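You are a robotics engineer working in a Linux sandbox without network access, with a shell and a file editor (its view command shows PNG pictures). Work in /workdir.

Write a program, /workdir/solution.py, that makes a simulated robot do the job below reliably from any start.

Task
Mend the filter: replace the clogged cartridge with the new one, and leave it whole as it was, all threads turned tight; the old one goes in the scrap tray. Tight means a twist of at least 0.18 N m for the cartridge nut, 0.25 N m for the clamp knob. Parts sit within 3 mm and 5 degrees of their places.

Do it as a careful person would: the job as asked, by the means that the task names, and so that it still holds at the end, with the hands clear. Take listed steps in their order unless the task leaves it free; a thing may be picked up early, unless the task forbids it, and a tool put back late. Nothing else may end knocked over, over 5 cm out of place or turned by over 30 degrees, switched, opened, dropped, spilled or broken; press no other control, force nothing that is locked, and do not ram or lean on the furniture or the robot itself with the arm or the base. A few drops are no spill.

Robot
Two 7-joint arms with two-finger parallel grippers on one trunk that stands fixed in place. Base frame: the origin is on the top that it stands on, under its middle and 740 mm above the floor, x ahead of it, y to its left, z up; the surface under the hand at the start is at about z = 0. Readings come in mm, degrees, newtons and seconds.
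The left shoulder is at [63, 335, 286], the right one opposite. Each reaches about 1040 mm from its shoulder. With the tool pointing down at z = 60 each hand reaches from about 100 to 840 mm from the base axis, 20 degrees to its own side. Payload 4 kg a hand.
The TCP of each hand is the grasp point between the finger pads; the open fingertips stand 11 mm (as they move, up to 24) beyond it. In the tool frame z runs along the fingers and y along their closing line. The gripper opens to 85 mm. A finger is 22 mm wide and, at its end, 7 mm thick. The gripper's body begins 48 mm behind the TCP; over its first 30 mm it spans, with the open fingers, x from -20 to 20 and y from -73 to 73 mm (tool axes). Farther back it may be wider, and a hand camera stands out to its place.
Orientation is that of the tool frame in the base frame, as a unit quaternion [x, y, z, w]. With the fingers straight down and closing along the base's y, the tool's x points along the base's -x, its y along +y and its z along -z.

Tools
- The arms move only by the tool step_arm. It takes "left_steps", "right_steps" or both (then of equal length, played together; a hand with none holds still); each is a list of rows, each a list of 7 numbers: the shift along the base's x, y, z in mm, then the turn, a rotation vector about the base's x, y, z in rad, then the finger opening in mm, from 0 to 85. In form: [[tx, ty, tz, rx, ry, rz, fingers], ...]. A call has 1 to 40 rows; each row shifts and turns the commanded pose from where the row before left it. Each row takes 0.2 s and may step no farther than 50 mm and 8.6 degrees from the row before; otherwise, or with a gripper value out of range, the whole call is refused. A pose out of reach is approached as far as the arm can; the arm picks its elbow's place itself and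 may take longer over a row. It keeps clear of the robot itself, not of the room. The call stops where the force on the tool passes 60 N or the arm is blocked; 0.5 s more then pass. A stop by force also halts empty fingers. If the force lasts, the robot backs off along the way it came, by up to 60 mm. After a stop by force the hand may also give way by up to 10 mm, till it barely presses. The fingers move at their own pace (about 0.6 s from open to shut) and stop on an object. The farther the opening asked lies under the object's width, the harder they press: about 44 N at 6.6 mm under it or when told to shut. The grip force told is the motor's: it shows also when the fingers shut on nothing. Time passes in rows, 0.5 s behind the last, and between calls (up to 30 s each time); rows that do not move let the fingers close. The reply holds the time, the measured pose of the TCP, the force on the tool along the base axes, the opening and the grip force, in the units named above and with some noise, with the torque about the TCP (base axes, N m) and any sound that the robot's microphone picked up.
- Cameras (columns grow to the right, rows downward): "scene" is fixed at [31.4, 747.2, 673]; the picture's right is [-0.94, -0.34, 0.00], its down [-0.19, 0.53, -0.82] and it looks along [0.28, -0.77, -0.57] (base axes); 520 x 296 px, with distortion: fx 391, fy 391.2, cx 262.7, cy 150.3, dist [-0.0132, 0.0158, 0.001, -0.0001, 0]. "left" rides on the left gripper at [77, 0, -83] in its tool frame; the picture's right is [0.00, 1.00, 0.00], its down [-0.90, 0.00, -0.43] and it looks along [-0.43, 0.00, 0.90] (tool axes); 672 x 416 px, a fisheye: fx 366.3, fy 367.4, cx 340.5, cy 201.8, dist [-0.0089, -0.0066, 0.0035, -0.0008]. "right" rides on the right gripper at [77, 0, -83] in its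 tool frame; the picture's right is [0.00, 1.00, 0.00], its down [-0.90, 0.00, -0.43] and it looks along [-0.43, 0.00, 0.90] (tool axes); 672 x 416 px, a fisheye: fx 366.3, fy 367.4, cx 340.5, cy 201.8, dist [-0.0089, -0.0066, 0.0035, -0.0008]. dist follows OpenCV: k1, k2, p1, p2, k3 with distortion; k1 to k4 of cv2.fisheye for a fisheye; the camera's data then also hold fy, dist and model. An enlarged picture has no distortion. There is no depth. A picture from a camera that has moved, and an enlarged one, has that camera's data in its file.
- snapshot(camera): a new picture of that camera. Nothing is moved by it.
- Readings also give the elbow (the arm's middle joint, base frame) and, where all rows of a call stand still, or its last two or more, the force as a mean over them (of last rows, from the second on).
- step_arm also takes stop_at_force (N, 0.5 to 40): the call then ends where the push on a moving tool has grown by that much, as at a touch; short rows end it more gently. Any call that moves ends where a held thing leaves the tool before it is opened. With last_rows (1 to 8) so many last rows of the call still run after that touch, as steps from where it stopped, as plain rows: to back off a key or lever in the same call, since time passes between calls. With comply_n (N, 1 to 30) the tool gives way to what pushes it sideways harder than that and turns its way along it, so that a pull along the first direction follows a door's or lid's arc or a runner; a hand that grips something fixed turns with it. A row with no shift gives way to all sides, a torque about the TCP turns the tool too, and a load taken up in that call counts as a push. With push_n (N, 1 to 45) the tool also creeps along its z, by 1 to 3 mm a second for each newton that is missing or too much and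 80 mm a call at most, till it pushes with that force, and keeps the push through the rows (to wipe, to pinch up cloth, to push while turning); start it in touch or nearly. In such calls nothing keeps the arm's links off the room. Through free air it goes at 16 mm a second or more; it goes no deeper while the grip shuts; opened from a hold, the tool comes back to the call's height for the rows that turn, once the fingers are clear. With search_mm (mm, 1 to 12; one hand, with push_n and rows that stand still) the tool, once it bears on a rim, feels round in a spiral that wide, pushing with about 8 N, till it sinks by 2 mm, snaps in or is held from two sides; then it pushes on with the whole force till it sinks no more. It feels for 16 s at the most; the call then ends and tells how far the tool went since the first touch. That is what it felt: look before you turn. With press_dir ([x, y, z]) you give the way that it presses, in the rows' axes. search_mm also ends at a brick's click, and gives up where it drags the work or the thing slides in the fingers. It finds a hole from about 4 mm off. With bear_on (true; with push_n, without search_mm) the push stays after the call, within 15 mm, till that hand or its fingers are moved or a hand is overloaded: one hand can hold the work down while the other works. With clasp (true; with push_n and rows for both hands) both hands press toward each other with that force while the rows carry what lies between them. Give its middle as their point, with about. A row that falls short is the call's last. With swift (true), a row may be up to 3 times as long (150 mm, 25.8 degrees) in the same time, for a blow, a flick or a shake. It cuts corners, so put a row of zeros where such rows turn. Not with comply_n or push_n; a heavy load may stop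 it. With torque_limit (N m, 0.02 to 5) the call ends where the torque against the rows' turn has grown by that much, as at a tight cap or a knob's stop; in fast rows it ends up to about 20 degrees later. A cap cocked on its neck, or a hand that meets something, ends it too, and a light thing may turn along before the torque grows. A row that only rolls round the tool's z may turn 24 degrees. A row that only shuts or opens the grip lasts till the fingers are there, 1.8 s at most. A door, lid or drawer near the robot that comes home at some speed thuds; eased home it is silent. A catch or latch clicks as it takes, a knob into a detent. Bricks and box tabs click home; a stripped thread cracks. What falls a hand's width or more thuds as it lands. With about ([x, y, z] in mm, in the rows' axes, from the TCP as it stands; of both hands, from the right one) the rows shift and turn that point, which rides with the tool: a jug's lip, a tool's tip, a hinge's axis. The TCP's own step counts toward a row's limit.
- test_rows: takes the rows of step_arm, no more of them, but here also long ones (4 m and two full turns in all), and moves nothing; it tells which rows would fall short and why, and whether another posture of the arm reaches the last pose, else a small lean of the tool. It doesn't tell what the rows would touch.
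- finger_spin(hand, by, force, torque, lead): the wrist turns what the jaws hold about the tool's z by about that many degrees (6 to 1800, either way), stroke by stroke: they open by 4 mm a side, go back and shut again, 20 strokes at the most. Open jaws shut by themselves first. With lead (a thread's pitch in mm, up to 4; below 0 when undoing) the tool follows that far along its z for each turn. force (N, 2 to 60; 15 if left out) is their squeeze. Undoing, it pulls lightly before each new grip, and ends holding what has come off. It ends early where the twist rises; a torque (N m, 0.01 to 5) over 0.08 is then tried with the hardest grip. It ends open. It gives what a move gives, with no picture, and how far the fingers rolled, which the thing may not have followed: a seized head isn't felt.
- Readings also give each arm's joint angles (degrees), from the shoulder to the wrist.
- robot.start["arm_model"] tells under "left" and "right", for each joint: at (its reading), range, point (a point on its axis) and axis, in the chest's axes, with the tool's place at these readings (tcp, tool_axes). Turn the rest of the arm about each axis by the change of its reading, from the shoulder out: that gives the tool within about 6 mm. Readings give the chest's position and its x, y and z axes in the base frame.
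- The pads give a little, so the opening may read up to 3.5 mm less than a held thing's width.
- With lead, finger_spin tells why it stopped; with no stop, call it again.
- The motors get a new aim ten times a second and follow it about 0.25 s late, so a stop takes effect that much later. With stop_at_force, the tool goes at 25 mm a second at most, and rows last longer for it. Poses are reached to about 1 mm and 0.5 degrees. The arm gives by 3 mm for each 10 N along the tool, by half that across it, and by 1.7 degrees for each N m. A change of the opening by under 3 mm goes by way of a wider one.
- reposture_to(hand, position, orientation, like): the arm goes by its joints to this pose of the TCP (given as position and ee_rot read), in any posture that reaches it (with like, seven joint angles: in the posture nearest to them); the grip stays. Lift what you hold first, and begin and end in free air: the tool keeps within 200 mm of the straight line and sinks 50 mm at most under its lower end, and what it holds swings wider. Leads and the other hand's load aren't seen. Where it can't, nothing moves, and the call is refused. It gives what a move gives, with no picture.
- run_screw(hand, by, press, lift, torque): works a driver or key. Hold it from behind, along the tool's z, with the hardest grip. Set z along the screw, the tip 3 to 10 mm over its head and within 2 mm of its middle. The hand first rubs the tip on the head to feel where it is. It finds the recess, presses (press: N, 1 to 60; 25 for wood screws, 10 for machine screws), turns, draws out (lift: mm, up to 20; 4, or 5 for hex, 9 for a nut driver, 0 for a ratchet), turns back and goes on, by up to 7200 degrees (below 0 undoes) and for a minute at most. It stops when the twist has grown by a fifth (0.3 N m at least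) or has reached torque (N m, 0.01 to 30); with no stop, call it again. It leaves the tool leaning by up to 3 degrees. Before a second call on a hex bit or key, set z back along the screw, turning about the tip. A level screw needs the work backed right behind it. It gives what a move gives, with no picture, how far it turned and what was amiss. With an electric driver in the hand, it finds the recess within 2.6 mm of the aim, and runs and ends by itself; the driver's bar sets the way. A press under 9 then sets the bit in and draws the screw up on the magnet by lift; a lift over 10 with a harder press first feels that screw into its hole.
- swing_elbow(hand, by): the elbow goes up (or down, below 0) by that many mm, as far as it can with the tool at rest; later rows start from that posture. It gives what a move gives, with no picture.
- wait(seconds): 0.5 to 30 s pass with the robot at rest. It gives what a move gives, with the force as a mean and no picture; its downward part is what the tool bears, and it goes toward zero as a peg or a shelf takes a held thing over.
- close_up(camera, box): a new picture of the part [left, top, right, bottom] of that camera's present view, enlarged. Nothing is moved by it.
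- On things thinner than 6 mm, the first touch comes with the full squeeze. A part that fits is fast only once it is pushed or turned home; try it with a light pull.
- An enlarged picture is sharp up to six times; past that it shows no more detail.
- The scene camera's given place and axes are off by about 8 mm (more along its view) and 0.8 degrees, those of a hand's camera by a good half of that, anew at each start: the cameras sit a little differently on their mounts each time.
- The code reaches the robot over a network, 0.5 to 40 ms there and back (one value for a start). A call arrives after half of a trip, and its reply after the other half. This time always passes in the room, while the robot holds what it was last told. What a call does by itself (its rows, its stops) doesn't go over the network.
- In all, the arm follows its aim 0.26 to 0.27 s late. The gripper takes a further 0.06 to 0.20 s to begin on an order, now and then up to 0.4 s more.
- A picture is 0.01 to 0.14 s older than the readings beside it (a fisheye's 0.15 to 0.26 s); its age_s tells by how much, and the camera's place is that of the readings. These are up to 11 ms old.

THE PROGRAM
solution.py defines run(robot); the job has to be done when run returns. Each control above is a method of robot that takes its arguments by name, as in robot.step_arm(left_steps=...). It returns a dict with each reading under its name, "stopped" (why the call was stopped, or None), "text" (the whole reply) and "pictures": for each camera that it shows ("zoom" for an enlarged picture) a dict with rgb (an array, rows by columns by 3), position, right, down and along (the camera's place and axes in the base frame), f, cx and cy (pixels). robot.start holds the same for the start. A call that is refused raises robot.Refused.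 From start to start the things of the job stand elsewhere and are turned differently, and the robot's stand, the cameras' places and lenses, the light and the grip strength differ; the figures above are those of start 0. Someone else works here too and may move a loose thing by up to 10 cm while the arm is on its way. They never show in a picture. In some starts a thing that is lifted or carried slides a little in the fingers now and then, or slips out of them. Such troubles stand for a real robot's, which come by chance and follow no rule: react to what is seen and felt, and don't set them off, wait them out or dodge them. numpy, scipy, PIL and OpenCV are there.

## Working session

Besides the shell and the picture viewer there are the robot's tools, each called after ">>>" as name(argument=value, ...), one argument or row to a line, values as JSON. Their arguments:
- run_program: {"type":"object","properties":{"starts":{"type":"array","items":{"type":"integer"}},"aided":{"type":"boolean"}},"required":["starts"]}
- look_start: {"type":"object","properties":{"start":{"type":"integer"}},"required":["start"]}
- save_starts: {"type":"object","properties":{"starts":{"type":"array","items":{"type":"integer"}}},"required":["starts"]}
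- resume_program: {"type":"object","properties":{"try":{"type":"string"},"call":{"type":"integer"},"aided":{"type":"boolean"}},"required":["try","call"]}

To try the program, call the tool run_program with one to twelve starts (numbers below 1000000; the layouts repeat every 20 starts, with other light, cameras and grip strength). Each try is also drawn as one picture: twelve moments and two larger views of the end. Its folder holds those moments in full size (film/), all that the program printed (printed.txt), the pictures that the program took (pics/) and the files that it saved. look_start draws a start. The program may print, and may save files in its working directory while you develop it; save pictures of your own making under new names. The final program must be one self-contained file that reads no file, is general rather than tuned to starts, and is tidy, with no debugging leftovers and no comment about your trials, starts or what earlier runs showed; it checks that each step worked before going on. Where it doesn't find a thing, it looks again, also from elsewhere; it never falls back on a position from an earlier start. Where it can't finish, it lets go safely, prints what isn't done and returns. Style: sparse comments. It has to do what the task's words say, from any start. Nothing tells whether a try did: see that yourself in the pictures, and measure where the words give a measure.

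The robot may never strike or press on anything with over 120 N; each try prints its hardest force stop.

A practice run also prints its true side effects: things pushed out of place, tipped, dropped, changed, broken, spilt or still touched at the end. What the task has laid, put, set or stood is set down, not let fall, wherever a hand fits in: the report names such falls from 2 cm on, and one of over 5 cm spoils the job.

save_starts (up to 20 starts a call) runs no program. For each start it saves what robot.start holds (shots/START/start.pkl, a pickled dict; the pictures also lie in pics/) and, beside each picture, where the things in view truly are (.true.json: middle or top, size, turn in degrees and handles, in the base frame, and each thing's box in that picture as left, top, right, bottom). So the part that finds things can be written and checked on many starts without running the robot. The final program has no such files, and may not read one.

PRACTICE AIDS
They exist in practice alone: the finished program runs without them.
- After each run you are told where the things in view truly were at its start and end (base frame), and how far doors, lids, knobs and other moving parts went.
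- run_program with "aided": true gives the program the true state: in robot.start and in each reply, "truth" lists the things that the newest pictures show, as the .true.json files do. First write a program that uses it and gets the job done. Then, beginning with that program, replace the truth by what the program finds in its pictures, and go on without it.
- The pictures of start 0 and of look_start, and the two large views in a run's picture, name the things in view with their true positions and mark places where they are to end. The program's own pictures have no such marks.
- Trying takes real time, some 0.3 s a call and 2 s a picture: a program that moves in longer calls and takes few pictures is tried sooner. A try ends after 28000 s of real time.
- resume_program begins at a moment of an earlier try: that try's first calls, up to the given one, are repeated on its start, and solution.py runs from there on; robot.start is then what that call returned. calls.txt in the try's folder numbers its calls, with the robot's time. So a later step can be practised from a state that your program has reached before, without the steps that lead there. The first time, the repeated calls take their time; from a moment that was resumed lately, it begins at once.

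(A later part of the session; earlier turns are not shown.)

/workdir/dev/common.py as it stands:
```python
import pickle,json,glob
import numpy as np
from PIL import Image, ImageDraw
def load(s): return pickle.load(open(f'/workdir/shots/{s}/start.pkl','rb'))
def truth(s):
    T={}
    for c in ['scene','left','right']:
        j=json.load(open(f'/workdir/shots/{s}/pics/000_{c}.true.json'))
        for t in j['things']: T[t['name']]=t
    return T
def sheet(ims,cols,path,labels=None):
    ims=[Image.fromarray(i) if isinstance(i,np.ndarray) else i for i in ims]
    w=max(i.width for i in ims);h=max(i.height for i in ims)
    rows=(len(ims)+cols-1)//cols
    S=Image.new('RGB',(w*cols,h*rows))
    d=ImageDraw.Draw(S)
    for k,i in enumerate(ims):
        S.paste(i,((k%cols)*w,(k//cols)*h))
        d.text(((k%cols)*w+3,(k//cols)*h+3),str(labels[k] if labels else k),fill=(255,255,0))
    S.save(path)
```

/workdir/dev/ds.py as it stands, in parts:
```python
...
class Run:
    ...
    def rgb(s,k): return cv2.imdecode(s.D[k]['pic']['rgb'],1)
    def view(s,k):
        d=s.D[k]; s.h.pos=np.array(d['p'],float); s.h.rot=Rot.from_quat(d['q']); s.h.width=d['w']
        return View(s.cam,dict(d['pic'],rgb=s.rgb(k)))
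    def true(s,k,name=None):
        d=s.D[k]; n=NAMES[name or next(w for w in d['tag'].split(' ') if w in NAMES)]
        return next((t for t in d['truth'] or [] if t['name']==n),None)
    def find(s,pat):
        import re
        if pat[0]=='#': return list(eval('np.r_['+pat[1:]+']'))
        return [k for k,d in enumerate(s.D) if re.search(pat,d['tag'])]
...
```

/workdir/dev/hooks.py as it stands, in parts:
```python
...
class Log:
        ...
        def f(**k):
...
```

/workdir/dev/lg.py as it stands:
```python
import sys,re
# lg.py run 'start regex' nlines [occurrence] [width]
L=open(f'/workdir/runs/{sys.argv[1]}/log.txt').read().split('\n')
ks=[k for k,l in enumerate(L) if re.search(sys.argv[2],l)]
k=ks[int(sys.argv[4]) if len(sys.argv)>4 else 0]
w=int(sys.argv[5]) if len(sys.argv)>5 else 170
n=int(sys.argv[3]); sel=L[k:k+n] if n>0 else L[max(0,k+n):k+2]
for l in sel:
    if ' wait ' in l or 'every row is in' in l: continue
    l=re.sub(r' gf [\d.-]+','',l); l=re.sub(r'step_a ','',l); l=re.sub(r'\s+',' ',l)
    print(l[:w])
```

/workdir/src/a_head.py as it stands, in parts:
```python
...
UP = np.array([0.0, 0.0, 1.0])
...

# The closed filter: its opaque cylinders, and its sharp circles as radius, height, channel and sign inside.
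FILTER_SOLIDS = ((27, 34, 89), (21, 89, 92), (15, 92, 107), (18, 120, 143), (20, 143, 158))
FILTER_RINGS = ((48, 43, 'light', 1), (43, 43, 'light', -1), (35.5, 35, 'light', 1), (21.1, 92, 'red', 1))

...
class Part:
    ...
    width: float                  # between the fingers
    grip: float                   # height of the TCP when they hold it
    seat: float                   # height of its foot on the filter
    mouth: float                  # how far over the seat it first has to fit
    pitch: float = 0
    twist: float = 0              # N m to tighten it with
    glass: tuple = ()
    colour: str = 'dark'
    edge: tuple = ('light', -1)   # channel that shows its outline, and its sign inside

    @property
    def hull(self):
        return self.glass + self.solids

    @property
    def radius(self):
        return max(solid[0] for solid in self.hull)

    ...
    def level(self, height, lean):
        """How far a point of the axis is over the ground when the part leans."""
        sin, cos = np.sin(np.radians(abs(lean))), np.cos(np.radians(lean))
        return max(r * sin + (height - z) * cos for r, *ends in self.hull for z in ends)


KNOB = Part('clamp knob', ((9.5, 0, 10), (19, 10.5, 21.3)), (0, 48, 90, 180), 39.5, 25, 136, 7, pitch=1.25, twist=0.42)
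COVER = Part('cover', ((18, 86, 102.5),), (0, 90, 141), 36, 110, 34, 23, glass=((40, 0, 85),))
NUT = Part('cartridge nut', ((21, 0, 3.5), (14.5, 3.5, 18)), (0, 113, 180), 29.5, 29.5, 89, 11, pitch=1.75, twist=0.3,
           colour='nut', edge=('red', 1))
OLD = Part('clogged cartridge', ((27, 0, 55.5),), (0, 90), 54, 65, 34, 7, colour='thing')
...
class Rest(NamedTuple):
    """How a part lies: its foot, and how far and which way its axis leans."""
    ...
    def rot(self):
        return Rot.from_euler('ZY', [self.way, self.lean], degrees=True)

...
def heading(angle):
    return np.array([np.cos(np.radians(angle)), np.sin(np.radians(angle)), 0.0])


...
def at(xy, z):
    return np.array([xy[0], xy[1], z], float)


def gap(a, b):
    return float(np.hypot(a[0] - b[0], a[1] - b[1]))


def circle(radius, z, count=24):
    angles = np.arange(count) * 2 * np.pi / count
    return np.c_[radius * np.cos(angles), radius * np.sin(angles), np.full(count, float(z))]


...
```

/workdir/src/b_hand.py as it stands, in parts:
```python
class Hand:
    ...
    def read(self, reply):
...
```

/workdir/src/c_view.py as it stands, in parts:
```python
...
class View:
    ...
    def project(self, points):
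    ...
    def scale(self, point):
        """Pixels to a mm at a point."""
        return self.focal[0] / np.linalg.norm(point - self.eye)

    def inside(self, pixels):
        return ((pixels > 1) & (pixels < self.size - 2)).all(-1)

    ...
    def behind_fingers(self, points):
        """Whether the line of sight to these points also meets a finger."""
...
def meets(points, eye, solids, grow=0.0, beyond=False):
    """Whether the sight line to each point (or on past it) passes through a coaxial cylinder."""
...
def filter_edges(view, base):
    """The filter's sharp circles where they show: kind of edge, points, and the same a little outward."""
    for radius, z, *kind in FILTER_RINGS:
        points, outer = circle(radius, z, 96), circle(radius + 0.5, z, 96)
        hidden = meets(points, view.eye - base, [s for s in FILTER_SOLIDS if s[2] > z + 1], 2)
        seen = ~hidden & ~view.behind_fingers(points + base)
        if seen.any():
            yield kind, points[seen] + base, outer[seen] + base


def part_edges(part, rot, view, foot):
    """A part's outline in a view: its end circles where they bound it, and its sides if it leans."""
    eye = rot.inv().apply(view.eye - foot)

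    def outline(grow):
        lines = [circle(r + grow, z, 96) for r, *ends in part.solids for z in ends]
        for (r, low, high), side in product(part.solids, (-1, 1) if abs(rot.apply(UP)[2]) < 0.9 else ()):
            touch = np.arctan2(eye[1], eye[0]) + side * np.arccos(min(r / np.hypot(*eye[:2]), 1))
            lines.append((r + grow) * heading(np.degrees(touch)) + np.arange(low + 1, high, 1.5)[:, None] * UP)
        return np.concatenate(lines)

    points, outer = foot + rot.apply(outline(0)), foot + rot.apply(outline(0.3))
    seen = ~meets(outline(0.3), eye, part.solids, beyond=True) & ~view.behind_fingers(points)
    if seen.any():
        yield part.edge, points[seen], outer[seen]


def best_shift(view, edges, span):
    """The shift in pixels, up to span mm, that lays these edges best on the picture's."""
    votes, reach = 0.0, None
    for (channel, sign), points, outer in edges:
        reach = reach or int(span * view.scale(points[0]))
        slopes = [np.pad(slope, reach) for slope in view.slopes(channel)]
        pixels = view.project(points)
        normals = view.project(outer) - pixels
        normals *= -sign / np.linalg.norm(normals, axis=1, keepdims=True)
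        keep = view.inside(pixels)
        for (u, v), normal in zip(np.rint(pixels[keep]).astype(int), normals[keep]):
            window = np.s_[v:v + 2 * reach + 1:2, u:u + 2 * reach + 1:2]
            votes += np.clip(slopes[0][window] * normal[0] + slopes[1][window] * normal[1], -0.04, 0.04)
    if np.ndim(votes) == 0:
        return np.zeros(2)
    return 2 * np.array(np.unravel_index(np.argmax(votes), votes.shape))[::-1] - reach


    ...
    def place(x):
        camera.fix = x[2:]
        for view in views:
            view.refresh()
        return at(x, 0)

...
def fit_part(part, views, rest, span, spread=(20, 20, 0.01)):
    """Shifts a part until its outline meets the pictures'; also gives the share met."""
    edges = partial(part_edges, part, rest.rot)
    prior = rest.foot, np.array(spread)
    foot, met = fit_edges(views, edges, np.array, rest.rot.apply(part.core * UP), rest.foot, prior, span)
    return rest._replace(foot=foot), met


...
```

```bash
cd /workdir && grep -n 'drop new' runs/017_start6/log.txt; sed -n 456,481p runs/017_start6/log.txt | grep -v ' wait \|every row' | cut -c1-330; cat runs/017_start6/log.txt | grep -m1 'another posture'; python - <<'EOF'
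import pickle
s=pickle.load(open('/workdir/shots/0/start.pkl','rb'))
m=s['arm_model']['right']
for k,v in m.items(): print(k,v)
EOF
```

```text
372:281 snapshot 14 drop new cartridge [([457.0, -217.0, 28.0], 0)]
475:351 snapshot 24 drop new cartridge [([422.0, -224.0, 28.0], 0)]
336 step_a 2 477.5 p [457.2, -217.3, 65.4] yaw -75.1 F [0.2, 0.5, -0.3] T -0.01 w 82.4 gf 0.0
  > lift [new cartridge w54 t0.0]
337 step_a 1 479.1 p [457.1, -217.3, 65.5] yaw -75.0 F [0.14, -0.11, -0.11] T 0.0 w 52.7 gf 38.5
338 step_a 4 480.5 p [457.4, -217.4, 105.5] yaw -75.1 F [0.7, -0.6, -0.3] T -0.01 w 52.7 gf 38.9
339 test_rows right hand would fall short: row 4, 5 (row 4: joint 6, 7 at its end (1 is at the shoulder); short by 58.0 mm and 13.0 degrees; another posture of the 
  # route [ 402.06 -203.87  145.88] -210 = (([ 458.36 -216.98  127.79] -75.0 0.0) ([ 458.36 -216.98  127.79] -210.0 0.0) ([ 402.06 -203.87  127.79] -210.0 -60.0) ([ 402.06 -203.87  145.88] -210.0 -60.0))
  # choose (([ 438.35 -251.16  145.88] -7 = ([ 402.06 -203.87  145.88] -210.0 -60.0)
  # route [ 402.06 -203.87  145.88] -210 = (([ 458.36 -216.98  127.79] -75.0 0.0) ([ 458.36 -216.98  127.79] -210.0 0.0) ([ 402.06 -203.87  127.79] -210.0 -60.0) ([ 402.06 -203.87  145.88] -210.0 -60.0))
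343 step_a 2 483.4 p [457.6, -216.8, 127.9] yaw -75.1 F [-0.6, -0.3, -0.2] T 0.0 w 52.7 gf 38.3
344 step_a 6 485.5 p [457.9, -216.5, 128.3] yaw 150.1 F [0.8, -0.3, 0.6] T 0.03 w 52.7 gf 38.3
345 step_a 8 492.3 p [401.9, -204.5, 127.9] yaw 149.9 F [0.0, -0.1, -0.3] T -0.01 w 52.7 gf 38.5
346 step_a 2 493.2 p [401.9, -204.3, 146.2] yaw 150.1 F [0.2, -1.0, -0.8] T -0.01 w 52.7 gf 38.7
347 step_a 4 494.6 p [348.8, -174.0, 146.5] yaw 150.1 F [0.0, -0.1, 0.5] T -0.02 w 61.7 gf 0.1 heard: thud
351 snapshot 24 drop new cartridge [([422.0, -224.0, 28.0], 0)]
  ! fit dropped on purpose
  > let_go 
352 step_a 1 498.7 p [349.2, -174.2, 146.4] yaw 150.1 F [-0.08, -0.17, -0.13] T 0.01 w 76.9 gf 0.0
353 step_a 2 499.6 p [315.2, -154.7, 169.1] yaw 150.1 F [0.3, -0.7, 0.6] T 0.02 w 76.9 gf 0.2
354 step_a 1 500.4 p [315.6, -154.9, 214.3] yaw 150.1 F [0.3, 0.3, 0.2] T 0.03 w 76.9 gf 0.0
  > fit new cartridge
339 test_rows right hand would fall short: row 4, 5 (row 4: joint 6, 7 at its end (1 is at the shoulder); short by 58.0 mm and 13.0 degrees; another posture of the 
at [25.56, 22.68, -12.55, 66.4, 4.77, 91.36, 142.9]
range [[-175.0, 175.0], [-126.0, 126.0], [-175.0, 175.0], [2.0, 145.0], [-175.0, 175.0], [-117.0, 117.0], [-175.0, 175.0]]
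point [[60.0, -330.0, -128.3], [62.3, -334.8, 0.0], [138.3, -305.6, 194.1], [207.6, -265.5, 388.8], [370.1, -134.9, 394.4], [454.5, -71.0, 397.0], [454.4, -70.7, 229.5]]
axis [[0.0, 0.0, 1.0], [-0.4315, 0.9021, 0.0], [-0.3479, -0.1664, -0.9227], [-0.602, 0.7941, 0.0838], [-0.7979, -0.6023, -0.0244], [-0.6025, 0.7981, 0.0006], [-0.0002, -0.0009, 1.0]]
slides [False, False, False, False, False, False, False]
tcp [454.4, -70.6, 87.5]
tool_axes [[-1.0, 0.0009, -0.0002], [0.0009, 1.0, 0.0009], [0.0002, 0.0009, -1.0]]
```

```bash
cd /workdir && python dev/lg.py 017_start18 '! set_down the arm' 24 0 300 | grep -v '# choose'; sed -n 2046,2066p runs/017_start18/log.txt | grep -v 'every row\|choose' | cut -c1-330;  grep -h 'out of reach' runs/01[0-7]*/log.txt | grep step_a | sed 's/.*right hand out of reach//' | sed -E 's/[0-9.]+/N/g' | sort | uniq -c | sort -rn | head
```

```text
 ! set_down the arm was stopped on its way
 ! park the arm was stopped on its way
 ! remove the arm was stopped on its way
 > let_go 
 > park 0.0
 # route [ 505. -310. 110.] 64.52 0.0 = (([ 503.5 -306.3 168. ] 64.52 -0.22) ([ 505. -310. 168.] 64.52 0.0) ([ 505. -310. 110.] 64.52 0.0))
 > set_down ([ 505. -310. 110.] 64.52 0.0)
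 # route [ 505. -310. 165.] 64.52 0.0 = (([ 503.5 -306.3 168. ] 64.52 -0.22) ([ 505. -310. 168.] 64.52 0.0) ([ 505. -310. 165.] 64.52 0.0))
154 1 217.3 p [503.3, -306.1, 169.5] yaw 64.5 F [0.7, 0.6, -0.8] T 0.0 w 35.7
155 1 218.2 p [503.8, -308.8, 169.0] yaw 64.5 F [0.5, 0.4, -0.8] T 0.03 w 35.7
156 1 219.1 p [503.9, -308.9, 166.5] yaw 64.5 F [-0.8, 0.6, -0.5] T 0.0 w 35.7
157 16 223.0 p [504.8, -311.4, 108.9] yaw 64.4 F [0.8, 0.5, -0.1] T -0.03 w 35.7 stopped in row 16 (right hand): the force on the tool changed by as much as was asked; the commanded pose now lies on the row's line, as far along as the tool got
158 1 224.1 p [504.7, -311.2, 110.2] yaw 64.4 F [-0.14, 0.22, -0.34] T 0.02 w 64.2
159 2 225.1 p [504.3, -310.1, 153.7] yaw 64.4 F [0.9, -0.2, 0.5] T -0.01 w 64.2
160 1 225.9 p [503.9, -310.1, 164.4] yaw 64.4 F [0.9, -0.6, -0.4] T 0.0 w 64.2 right hand out of reach, approached as far as the arm can: row 1 (row 1: joint 6, 7 at its end (1 is at the shoulder); short by 34.0 mm and 0.0 degrees)
 > remove cover
 > locate cover
161 1 227.0 p [503.8, -310.1, 164.4] yaw 64.4 F [0.27, -0.07, -0.06] T 0.01 w 84.9
 > inspect cover [ 504.86 -311.32 94.25]
1411 step_a 5 1607.5 p [159.4, 104.3, 98.5] yaw -29.9 F [-0.7, -0.4, -0.3] T -0.01 w 38.8 gf 36.5 right hand out of reach, approached as far as the arm can: row 3 (row 3: the arm would meet the robot's body; short by 0.0 mm and 3.0 degrees)
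  ! set_down the arm was stopped on its way
  ! park the arm was stopped on its way
  ! stand_anew the arm was stopped on its way
  ! fit the arm was stopped on its way
  > let_go 
  > park -55.0
  # route [181.14  84.36  23.77] -60.0 - = (([159.4  104.3   97.26] -29.86 17.55) ([181.14  84.36  97.26] -29.86 0.0) ([181.14  84.36  97.26] -60.0 0.0) ([181.14  84.36  97.26] -60.0 -55.0) ([181.14  84.36  23.77] -60.0 -55.0))
  > set_down ([181.14  84.36  23.77] -60.0 -55.0)
  # route [181.14  84.36  78.77] -60.0 - = (([159.4  104.3   97.26] -29.86 17.55) ([181.14  84.36  97.26] -29.86 0.0) ([181.14  84.36  97.26] -60.0 0.0) ([181.14  84.36  97.26] -60.0 -55.0) ([181.14  84.36  78.77] -60.0 -55.0))
1415 step_a 1 1609.2 p [160.2, 104.1, 95.7] yaw -29.8 F [0.0, -0.2, -0.3] T 0.01 w 38.8 gf 36.7
1416 step_a 3 1610.3 p [181.2, 84.6, 96.5] yaw -29.7 F [-1.0, -0.8, 0.7] T 0.03 w 38.8 gf 36.6
1417 step_a 2 1611.4 p [181.5, 85.6, 96.5] yaw -59.7 F [-0.8, -0.1, -0.5] T -0.03 w 38.8 gf 36.8
1418 step_a 7 1613.6 p [181.5, 84.7, 97.2] yaw -59.6 F [0.5, -0.2, -0.2] T 0.01 w 38.8 gf 36.8
1419 step_a 2 1614.5 p [181.7, 84.3, 77.9] yaw -60.1 F [-0.2, 0.1, -0.4] T 0.01 w 38.8 gf 36.0
1420 step_a 16 1618.2 p [181.7, 85.1, 24.5] yaw -59.9 F [0.2, -0.7, 0.5] T 0.03 w 38.8 gf 36.7 stopped in row 16 (right hand): the force on the tool changed by as much as was asked; the commanded pose now lies on the row's line, as far along as the tool got
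1421 step_a 1 1619.3 p [181.8, 85.1, 24.4] yaw -59.9 F [0.13, 0.22, -0.12] T 0.01 w 66.9 gf 0.1
     16 , approached as far as the arm can: row N (row N: joint N, N at its end (N is at the shoulder); short by N mm and N degrees)
     13 , approached as far as the arm can: row N (row N: joint N at its end (N is at the shoulder); short by N mm and N degrees)
      5 , approached as far as the arm can: row N (row N: the arm would meet the robot's body; short by N mm and N degrees)
      3 , approached as far as the arm can: row N (row N: the arm would meet the other arm; short by N mm and N degrees)
      3 , approached as far as the arm can: row N (row N: joint N, N at its end (N is at the shoulder); short by N mm and N degrees) heard: thud
      1 , approached as far as the arm can: row N (row N: joint N at its end (N is at the shoulder); short by N mm and N degrees) heard: thud
```

```bash
cd /workdir && for r in 0 14; do awk '/> stand_anew clamp/{f=1} f' runs/017_start$r/log.txt | grep -E '^  (>|!|# (fit_rest|spot|height|lies))|close_up|stopped|heard' | cut -c1-170 | head -$((r==0?22:36)); echo; done
```

```text
  > stand_anew clamp knob ([277.01 -74.17  21.3 ] 180 0)
  > reach_for [clamp knob w38 t-55.0] ([270.86 -63.53  23.77] -240.0 -55.0)
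  > lift [clamp knob w38 t-55.0]
  > park 35.0
  > set_down ([184.18  79.09  31.29] -240.0 35.0)
1119 step_a 16 1347.2 p [183.5, 78.9, 30.7] yaw 119.8 F [-1.2, -0.1, -0.1] T -0.02 w 40.1 gf 43.6 stopped in row 16 (right hand): the force on the tool changed by as much
  > locate clamp knob
  > inspect clamp knob [174.35  94.82  18.98]
1139 close_up 104 inspect clamp knob [([183.0, 92.0, 20.0], 90)]
1145 close_up 105 inspect clamp knob [([183.0, 92.0, 20.0], 90)]
  # fit_rest clamp knob (v v) [174.35  94.8 = (([174.48 107.34  19.  ] 90 300) 0.39)
  # spot_part clamp knob (v v v v) (0 48 90  = ((0.83 [188. 100.   0.]) (0.5 [ 326. -164.    0.]) (0.41 [ 350. -194.    0.]) (0.29 [308. 130.   0.]) (0.26 [272. 130.   0.
  > inspect clamp knob [188. 100.   0.]
1170 close_up 110 inspect clamp knob [([183.0, 92.0, 20.0], 90)]
1176 close_up 111 inspect clamp knob [([183.0, 92.0, 20.0], 90)]
  # fit_rest clamp knob (v v) [188. 100.    = (([174.35 107.81  19.  ] 90 300) 0.4)
  > inspect clamp knob [308. 130.   0.]
1182 close_up 112 inspect clamp knob [([183.0, 92.0, 20.0], 90)]
1188 close_up 113 inspect clamp knob [([183.0, 92.0, 20.0], 90)]
  # fit_rest clamp knob (v v) [308. 130.    = (([297.38 134.18  19.  ] 90 28) 0.23)
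  > inspect clamp knob [272. 130.   0.]
1194 close_up 114 inspect clamp knob [([183.0, 92.0, 20.0], 90)]

  > stand_anew clamp knob ([272.36 -23.64  21.3 ] 180 0)
  > reach_for [clamp knob w38 t-55.0] ([284.65 -23.64  23.77] 0.0 -55.0)
  > lift [clamp knob w38 t-55.0]
  > park 35.0
  > set_down ([292.26  45.25  31.29] 15.0 35.0)
1247 step_a 16 1469.0 p [292.8, 45.9, 32.8] yaw 14.9 F [-0.8, 0.1, 1.2] T -0.01 w 38.4 gf 36.6 stopped in row 16 (right hand): the force on the tool changed by as much as
  > locate clamp knob
  > inspect clamp knob [310.55  50.56  18.98]
1267 close_up 123 inspect clamp knob [([305.0, 49.0, 19.0], 90)]
1273 close_up 124 inspect clamp knob [([305.0, 49.0, 19.0], 90)]
  # fit_rest clamp knob (v v) [310.55  50.5 = (([297.77  47.35   7.09] 48 10) 0.31)
  # spot_part clamp knob (v v v v) (0 48 90  = ((0.94 [308.  52.   0.]) (0.55 [ 116. -158.    0.]) (0.47 [ 236. -128.    0.]) (0.34 [ 200. -152.    0.]) (0.3 [320. 142.  
  > inspect clamp knob [308.  52.   0.]
1298 close_up 129 inspect clamp knob [([305.0, 49.0, 19.0], 90)]
1304 close_up 130 inspect clamp knob [([305.0, 49.0, 19.0], 90)]
  # fit_rest clamp knob (v v) [308.  52.    = (([298.15  47.53   7.09] 48 10) 0.33)
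  > inspect clamp knob [ 116. -158.    0.]
1311 close_up 131 inspect clamp knob [([305.0, 49.0, 19.0], 90)]
1317 close_up 132 inspect clamp knob [([305.0, 49.0, 19.0], 90)]
  # fit_rest clamp knob (v v) [ 116. -158.  = (([ 133.28 -167.46   11.09] 48 74) 0.26)
  > inspect clamp knob [320. 142.   0.]
1324 close_up 133 inspect clamp knob [([305.0, 49.0, 19.0], 90)]
1330 close_up 134 inspect clamp knob [([305.0, 49.0, 19.0], 90)]
  # fit_rest clamp knob (v v) [320. 142.    = (([303.85 153.18   7.09] 48 280) 0.36)
  # spot_part clamp knob (v v v v v v v v) ( = ((0.92 [308.  58.   0.]) (0.47 [ 236. -128.    0.]) (0.35 [308. 130.   0.]) (0.34 [ 200. -122.    0.]) (0.3 [50. 10.  0.]) 
  > inspect clamp knob [50. 10.  0.]
1354 close_up 139 inspect clamp knob [([305.0, 49.0, 19.0], 90)]
1363 close_up 140 inspect clamp knob [([305.0, 49.0, 19.0], 90)]
  # fit_rest clamp knob (v v) [50. 10.  0.] = (([12.89 17.47  7.09] 48 0) 0.23)
  > inspect clamp knob [ 44. -32.   0.]
1371 close_up 141 inspect clamp knob [([305.0, 49.0, 19.0], 90)]
1377 close_up 142 inspect clamp knob [([305.0, 49.0, 19.0], 90)]
  # fit_rest clamp knob (v v) [ 44. -32.    = (([ 21.69 -15.16   7.09] 48 6) 0.22)
  > inspect clamp knob [272. 130.   0.]
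1383 close_up 143 inspect clamp knob [([305.0, 49.0, 19.0], 90)]
1389 close_up 144 inspect clamp knob [([305.0, 49.0, 19.0], 90)]
```

```bash
cd /workdir && python - <<'EOF'
import sys; sys.path.insert(0,'dev')
from ds import *
ims=[]
for n,ks in (('017_start0',(104,105)),('017_start14',(123,124))):
    R=Run(n)
    for k in ks:
        v=R.view(k); t=R.true(k); c=v.project(np.array(t['centre'])).astype(int); h=int(34*v.scale(np.array(t['centre'])))
        im=R.rgb(k)[max(0,c[1]-h):c[1]+h,max(0,c[0]-h):c[0]+h]
        ims.append(cv2.resize(np.clip(im*1.4,0,255).astype(np.uint8),(340,340)))
    print(t)
R=Run('017_start14')
sheet(ims,4,'view/a.png')
EOF
awk '/> reach_for \[clamp/{f=1} f' runs/017_start14/log.txt | grep -B14 -m1 'did not close' | cut -c1-160 | grep -v 'every row\|route'; grep -n -E '^  (>|!|# (fit_rest|spot|height|lies))' runs/017_start14/log.txt | grep -B8 -A6 -m1 'did not close' | cut -c1-150
```

```text
{'name': 'clamp knob', 'centre': [183.0, 92.0, 20.0], 'size': [40.0, 40.0, 22.0], 'yaw': 30.0, 'tilt': 90, 'foot_top_z': [-8.0, 48.0]}
{'name': 'clamp knob', 'centre': [305.0, 49.0, 19.0], 'size': [40.0, 40.0, 22.0], 'yaw': -76.0, 'tilt': 90, 'foot_top_z': [-9.0, 48.0]}
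  # fit_part clamp knob (([283.45 201.15 131.62] 0.0 0.0) 0.11)
  # height_on_filter clamp knob = 0
  > take_off clamp knob
1173 step_a 1 1384.8 p [285.9, 201.0, 184.6] yaw 150.0 F [0.1, -0.1, 0.0] T 0.0 w 67.2 gf 0.0
1174 step_a 5 1387.1 p [285.6, 200.8, 184.6] yaw 55.2 F [0.4, -0.3, -1.0] T 0.0 w 67.2 gf 0.0
1175 step_a 5 1388.6 p [285.5, 200.2, 160.0] yaw 55.3 F [0.0, 0.1, 0.4] T 0.0 w 67.2 gf 0.0
1176 step_a 2 1389.6 p [285.6, 200.2, 160.2] yaw 55.3 F [0.25, 0.18, 0.26] T 0.03 w 67.2 gf 0.1
1177 step_a 2 1390.5 p [285.6, 200.2, 160.2] yaw 55.3 F [-0.6, 0.0, -0.2] T 0.04 w 67.2 gf 0.1
1178 step_a 2 1391.5 p [285.0, 201.0, 159.9] yaw 55.3 F [0.5, -0.2, 0.3] T 0.0 w 67.2 gf 0.0
1179 step_a 2 1392.4 p [284.8, 199.7, 159.9] yaw 55.3 F [-0.2, 0.4, 0.5] T -0.01 w 67.2 gf 0.1
1180 step_a 2 1393.4 p [285.6, 200.2, 159.8] yaw 55.3 F [-0.3, -0.3, -0.3] T -0.04 w 67.2 gf 0.0
1181 step_a 1 1394.7 p [285.3, 200.5, 160.3] yaw 54.9 F [-0.12, 0.54, 0.6] T -0.19 w 7.5 gf 36.6
  ! take_off the fingers did not close on it
1630:  > lift [clamp knob w39.5 t0.0]
1650:  ! fit dropped on purpose
1651:  > let_go 
1655:  > fit clamp knob
1656:  > locate clamp knob
1658:  > height_on_filter clamp knob
1670:  # height_on_filter clamp knob = 0
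1671:  > take_off clamp knob
1683:  ! take_off the fingers did not close on it
1684:  ! fit the fingers did not close on it
1685:  > let_go 
1689:  > fit clamp knob
1690:  > locate clamp knob
1692:  > height_on_filter clamp knob
1704:  # height_on_filter clamp knob = None
```

View /workdir/view/a.png

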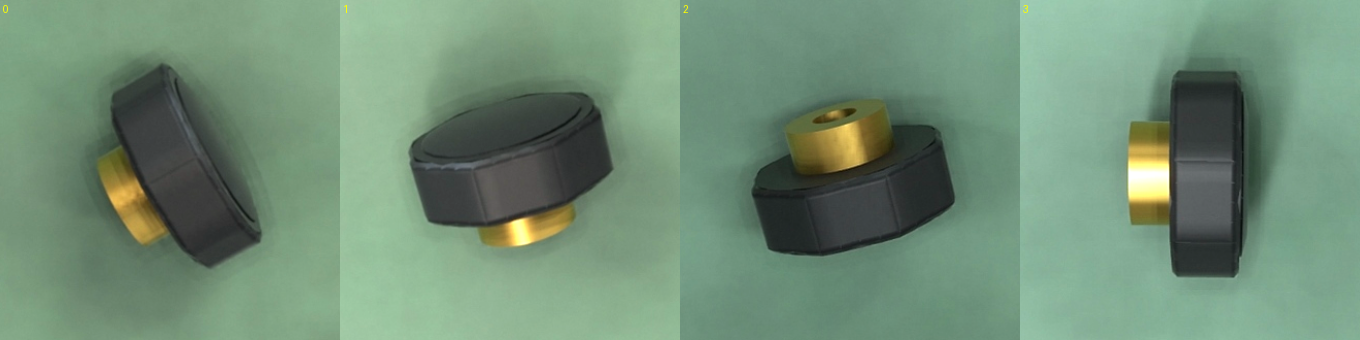

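```bash
cd /workdir && python - <<'EOF'
def sub(path, old, new):
    s=open(path).read(); assert s.count(old)==1,(path,old,s.count(old)); open(path,'w').write(s.replace(old,new))
a='src/a_head.py'
sub(a,"    edge: tuple = ('light', -1)   # channel that shows its outline, and its sign inside\n","    edges: tuple = (DARKER,)      # how the outline of each solid shows\n")
sub(a,'''# The closed filter: its opaque cylinders, and its sharp circles as radius, height, channel and sign inside.
''','''# Kinds of edge: the channel that shows one, and its sign inside.
DARKER, LIGHTER, REDDER = ('light', -1), ('light', 1), ('red', 1)

# The closed filter: its opaque cylinders, and its sharp circles as radius, height and kind of edge.
''')
sub(a,"((48, 43, 'light', 1), (43, 43, 'light', -1), (35.5, 35, 'light', 1), (21.1, 92, 'red', 1))","((48, 43, LIGHTER), (43, 43, DARKER), (35.5, 35, LIGHTER), (21.1, 92, REDDER))")
sub(a,"colour='nut', edge=('red', 1))","colour='nut', edges=(REDDER, REDDER))")
sub(a,"((9.5, 0, 10), (19, 10.5, 21.3)), (0, 48, 90, 180), 39.5, 25, 136, 7, pitch=1.25, twist=0.42)","((10, 0, 8.5), (19.3, 8.5, 21.3)), (0, 48, 90, 180), 39.5, 25, 136, 7, pitch=1.25, twist=0.42,\n            edges=(REDDER, DARKER))")
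c='src/c_view.py'
sub(c,"for radius, z, *kind in FILTER_RINGS:","for radius, z, kind in FILTER_RINGS:")
s=open(c).read(); i,j=s.index('def part_edges'),s.index('def best_shift')
s=s[:i]+'''def part_edges(part, rot, view, foot):
    """A part's outline in a view: its end circles where they bound it, and its sides if it leans."""
    eye = rot.inv().apply(view.eye - foot)

    def outline(radius, low, high):
        lines = [circle(radius, low, 96), circle(radius, high, 96)]
        for side in (-1, 1) if abs(rot.apply(UP)[2]) < 0.9 else ():
            touch = np.arctan2(eye[1], eye[0]) + side * np.arccos(min(radius / np.hypot(*eye[:2]), 1))
            lines.append(radius * heading(np.degrees(touch)) + np.arange(low + 1, high, 1.5)[:, None] * UP)
        return np.vstack(lines)

    for (radius, low, high), kind in zip(part.solids, part.edges):
        points, outer = outline(radius, low, high), outline(radius + 0.3, low, high)
        seen = ~meets(outer, eye, part.solids, beyond=True) & ~view.behind_fingers(foot + rot.apply(points))
        if seen.any():
            yield kind, foot + rot.apply(points[seen]), foot + rot.apply(outer[seen])


'''+s[j:]
open(c,'w').write(s)
EOF
cat > dev/t_knob.py <<'EOF'
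from ds import *
cases=[]
for n in sorted(glob.glob('/workdir/runs/01[567]*')):
    R=Run(n.split('/')[-1]); seen=set()
    ks=R.find('^(rest|inspect|height_on_filter) clamp')
    for k in ks:
        if k+1 not in ks or k-1 in seen or R.D[k]['tag']!=R.D[k+1]['tag']: continue
        seen.add(k); t=R.true(k)
        if not t or gap(t['centre'],R.D[k]['p'])>25 or abs(R.D[k]['p'][2]-200)>3: continue
        key=(n,tuple(t['centre']))
        if key in [c[0] for c in cases]: continue
        cases.append((key,R,k,t,[R.view(k),R.view(k+1)]))
print(len(cases))
for sol in (((9.5,0,10),(19,10.5,21.3)),((10,0,8.5),(19.3,8.5,21.3)),((10,0,8.5),(19.3,8.5,20.8)),((10,0,8.5),(19.5,9,21)),((10,0,8.5),(19.1,9,21.3)),((10,0,8.5),(19.5,8.5,20.5))):
    part=replace(KNOB,solids=sol); out={}
    for key,R,k,t,V in cases:
        c=np.array(t['centre']); lean=t['tilt']
        if c[2]>100:
            r,m=fit_part(part,V,Rest(at(R.axis,136)),3,(2,2,10)); out.setdefault('on',[]).append((m,r.foot[2]-136)); continue
        best=max((fit_part(part,V,Rest(at(c,part.level(11,lean))-Rest(c,lean,w).rot.apply(11*UP),lean,w),3) for w in (range(0,360,4) if lean%180 else [0])),key=lambda f:f[1])
        out.setdefault(lean,[]).append((best[1],gap(best[0].place(11*UP),c)))
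    print(sol,{k:(len(v),np.round([np.min(v,0)[0],np.mean(v,0)[0],np.mean(v,0)[1],np.max(v,0)[1]],2).tolist()) for k,v in out.items()})
EOF
python dev/t_knob.py
```

```text
24
((9.5, 0, 10), (19, 10.5, 21.3)) {180: (11, [0.66, 0.75, 0.87, 1.24]), 'on': (4, [0.9, 0.93, -0.2, 0.15]), 0: (7, [0.82, 0.89, 0.38, 0.73]), 90: (2, [0.35, 0.41, 0.92, 1.18])}
((10, 0, 8.5), (19.3, 8.5, 21.3)) {180: (11, [0.85, 0.91, 0.58, 0.78]), 'on': (4, [0.86, 0.91, -0.73, -0.5]), 0: (7, [0.83, 0.89, 0.39, 0.68]), 90: (2, [0.39, 0.46, 1.1, 1.22])}
((10, 0, 8.5), (19.3, 8.5, 20.8)) {180: (11, [0.85, 0.9, 0.61, 0.87]), 'on': (4, [0.87, 0.91, -0.23, -0.04]), 0: (7, [0.85, 0.9, 0.39, 0.7]), 90: (2, [0.44, 0.48, 0.98, 1.3])}
((10, 0, 8.5), (19.5, 9, 21)) {180: (11, [0.78, 0.86, 0.61, 0.9]), 'on': (4, [0.85, 0.89, -0.75, -0.54]), 0: (7, [0.77, 0.83, 0.39, 0.69]), 90: (2, [0.42, 0.52, 0.94, 0.97])}
((10, 0, 8.5), (19.1, 9, 21.3)) {180: (11, [0.85, 0.89, 0.63, 0.94]), 'on': (4, [0.86, 0.9, -0.36, -0.17]), 0: (7, [0.84, 0.91, 0.38, 0.7]), 90: (2, [0.42, 0.49, 0.88, 0.99])}
((10, 0, 8.5), (19.5, 8.5, 20.5)) {180: (11, [0.78, 0.86, 0.61, 0.9]), 'on': (4, [0.84, 0.89, -0.26, -0.03]), 0: (7, [0.78, 0.84, 0.4, 0.72]), 90: (2, [0.45, 0.48, 3.27, 5.98])}
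```

```bash
cd /workdir && python - <<'EOF'
c='src/c_view.py'
s=open(c).read(); i,j=s.index('def part_edges'),s.index('def best_shift')
s=s[:i]+'''def part_edges(part, rot, view, foot):
    """A part's outline in a view: its end circles where they bound it, and its sides if it leans."""
    eye = rot.inv().apply(view.eye - foot)
    for (radius, low, high), kind in zip(part.solids, part.edges):
        points = np.r_[circle(radius, low, 96), circle(radius, high, 96)]
        outward = points * [1, 1, 0] / radius + np.sign(points[:, 2:] - (low + high) / 2) * UP
        across = np.cross(np.cross(UP, points), eye - points)
        across *= 0.3 * np.sign((across * outward).sum(1, keepdims=True)) / np.linalg.norm(across, axis=1, keepdims=True)
        for side in (-1, 1) if abs(rot.apply(UP)[2]) < 0.9 else ():
            touch = heading(np.degrees(np.arctan2(eye[1], eye[0]) + side * np.arccos(min(radius / np.hypot(*eye[:2]), 1))))
            line = radius * touch + np.arange(low + 1, high, 1.5)[:, None] * UP
            points, across = np.r_[points, line], np.r_[across, np.tile(0.3 * touch, (len(line), 1))]
        seen = ~meets(points + across, eye, part.solids, beyond=True) & ~view.behind_fingers(foot + rot.apply(points))
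        if seen.any():
            yield kind, foot + rot.apply(points[seen]), foot + rot.apply((points + across)[seen])


'''+s[j:]
open(c,'w').write(s)
EOF
python dev/t_knob.py; python dev/t_rest.py
```

```text
24
((9.5, 0, 10), (19, 10.5, 21.3)) {180: (11, [0.65, 0.74, 0.88, 1.27]), 'on': (4, [0.89, 0.93, -0.21, 0.11]), 0: (7, [0.82, 0.89, 0.38, 0.74]), 90: (2, [0.59, 0.63, 1.18, 1.58])}
((10, 0, 8.5), (19.3, 8.5, 21.3)) {180: (11, [0.85, 0.91, 0.58, 0.79]), 'on': (4, [0.87, 0.91, -0.74, -0.51]), 0: (7, [0.83, 0.89, 0.39, 0.7]), 90: (2, [0.7, 0.72, 1.03, 1.18])}
((10, 0, 8.5), (19.3, 8.5, 20.8)) {180: (11, [0.85, 0.9, 0.6, 0.88]), 'on': (4, [0.88, 0.91, -0.25, -0.05]), 0: (7, [0.84, 0.9, 0.39, 0.7]), 90: (2, [0.68, 0.71, 0.88, 1.08])}
((10, 0, 8.5), (19.5, 9, 21)) {180: (11, [0.78, 0.86, 0.61, 0.9]), 'on': (4, [0.86, 0.89, -0.78, -0.57]), 0: (7, [0.78, 0.83, 0.39, 0.71]), 90: (2, [0.64, 0.71, 1.04, 1.26])}
((10, 0, 8.5), (19.1, 9, 21.3)) {180: (11, [0.86, 0.89, 0.64, 0.94]), 'on': (4, [0.87, 0.89, -0.38, -0.2]), 0: (7, [0.84, 0.91, 0.39, 0.7]), 90: (2, [0.72, 0.74, 1.07, 1.38])}
((10, 0, 8.5), (19.5, 8.5, 20.5)) {180: (11, [0.78, 0.86, 0.61, 0.9]), 'on': (4, [0.86, 0.89, -0.28, -0.07]), 0: (7, [0.8, 0.84, 0.4, 0.7]), 90: (2, [0.64, 0.7, 0.86, 1.06])}
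1 cover 141 -> 141 108 0.88 up 0.11 [-2.1 -1.5  0.4] [np.float32(0.086), np.float32(0.061)] 5.3
1 nut 180 -> 180 0 1.0 up 0.22 [-0.2  0.3  0. ]  4.4
14 knob 180 -> 180 0 0.9 up 0.55 [-0.4 -0.5 -0.3]  8.7
14 cover 90 -> 90 414 0.93 up 0.14 [-0.5 -0.6  0. ] [np.float32(0.116), np.float32(0.017)] 5.1
17 knob 180 -> 180 0 0.85 up 0.61 [ 0.1 -0.2 -0.3]  8.7
17 cover 90 -> 90 254 0.97 up 0.17 [ 0.9 -0.5  0. ] [np.float32(0.119), np.float32(0.013)] 4.6
4 knob 180 -> 180 0 0.92 up 0.53 [ 0.3  0.4 -0.3]  8.3
4 cover 90 -> 90 134 0.97 up 0.08 [-0.4 -1.   0. ] [np.float32(0.1), np.float32(0.018)] 5.1
6 knob 180 -> 180 0 0.89 up 0.52 [ 0.5 -0.  -0.3]  7.6
6 cover 90 -> 90 230 0.83 up 0.15 [ 1.7 -0.5  1. ] [np.float32(0.114), np.float32(0.033)] 4.7
6 clogged 90 -> 90 254 0.95 up 0.22 [ 0.1  0.7 -0. ]  3.4
```

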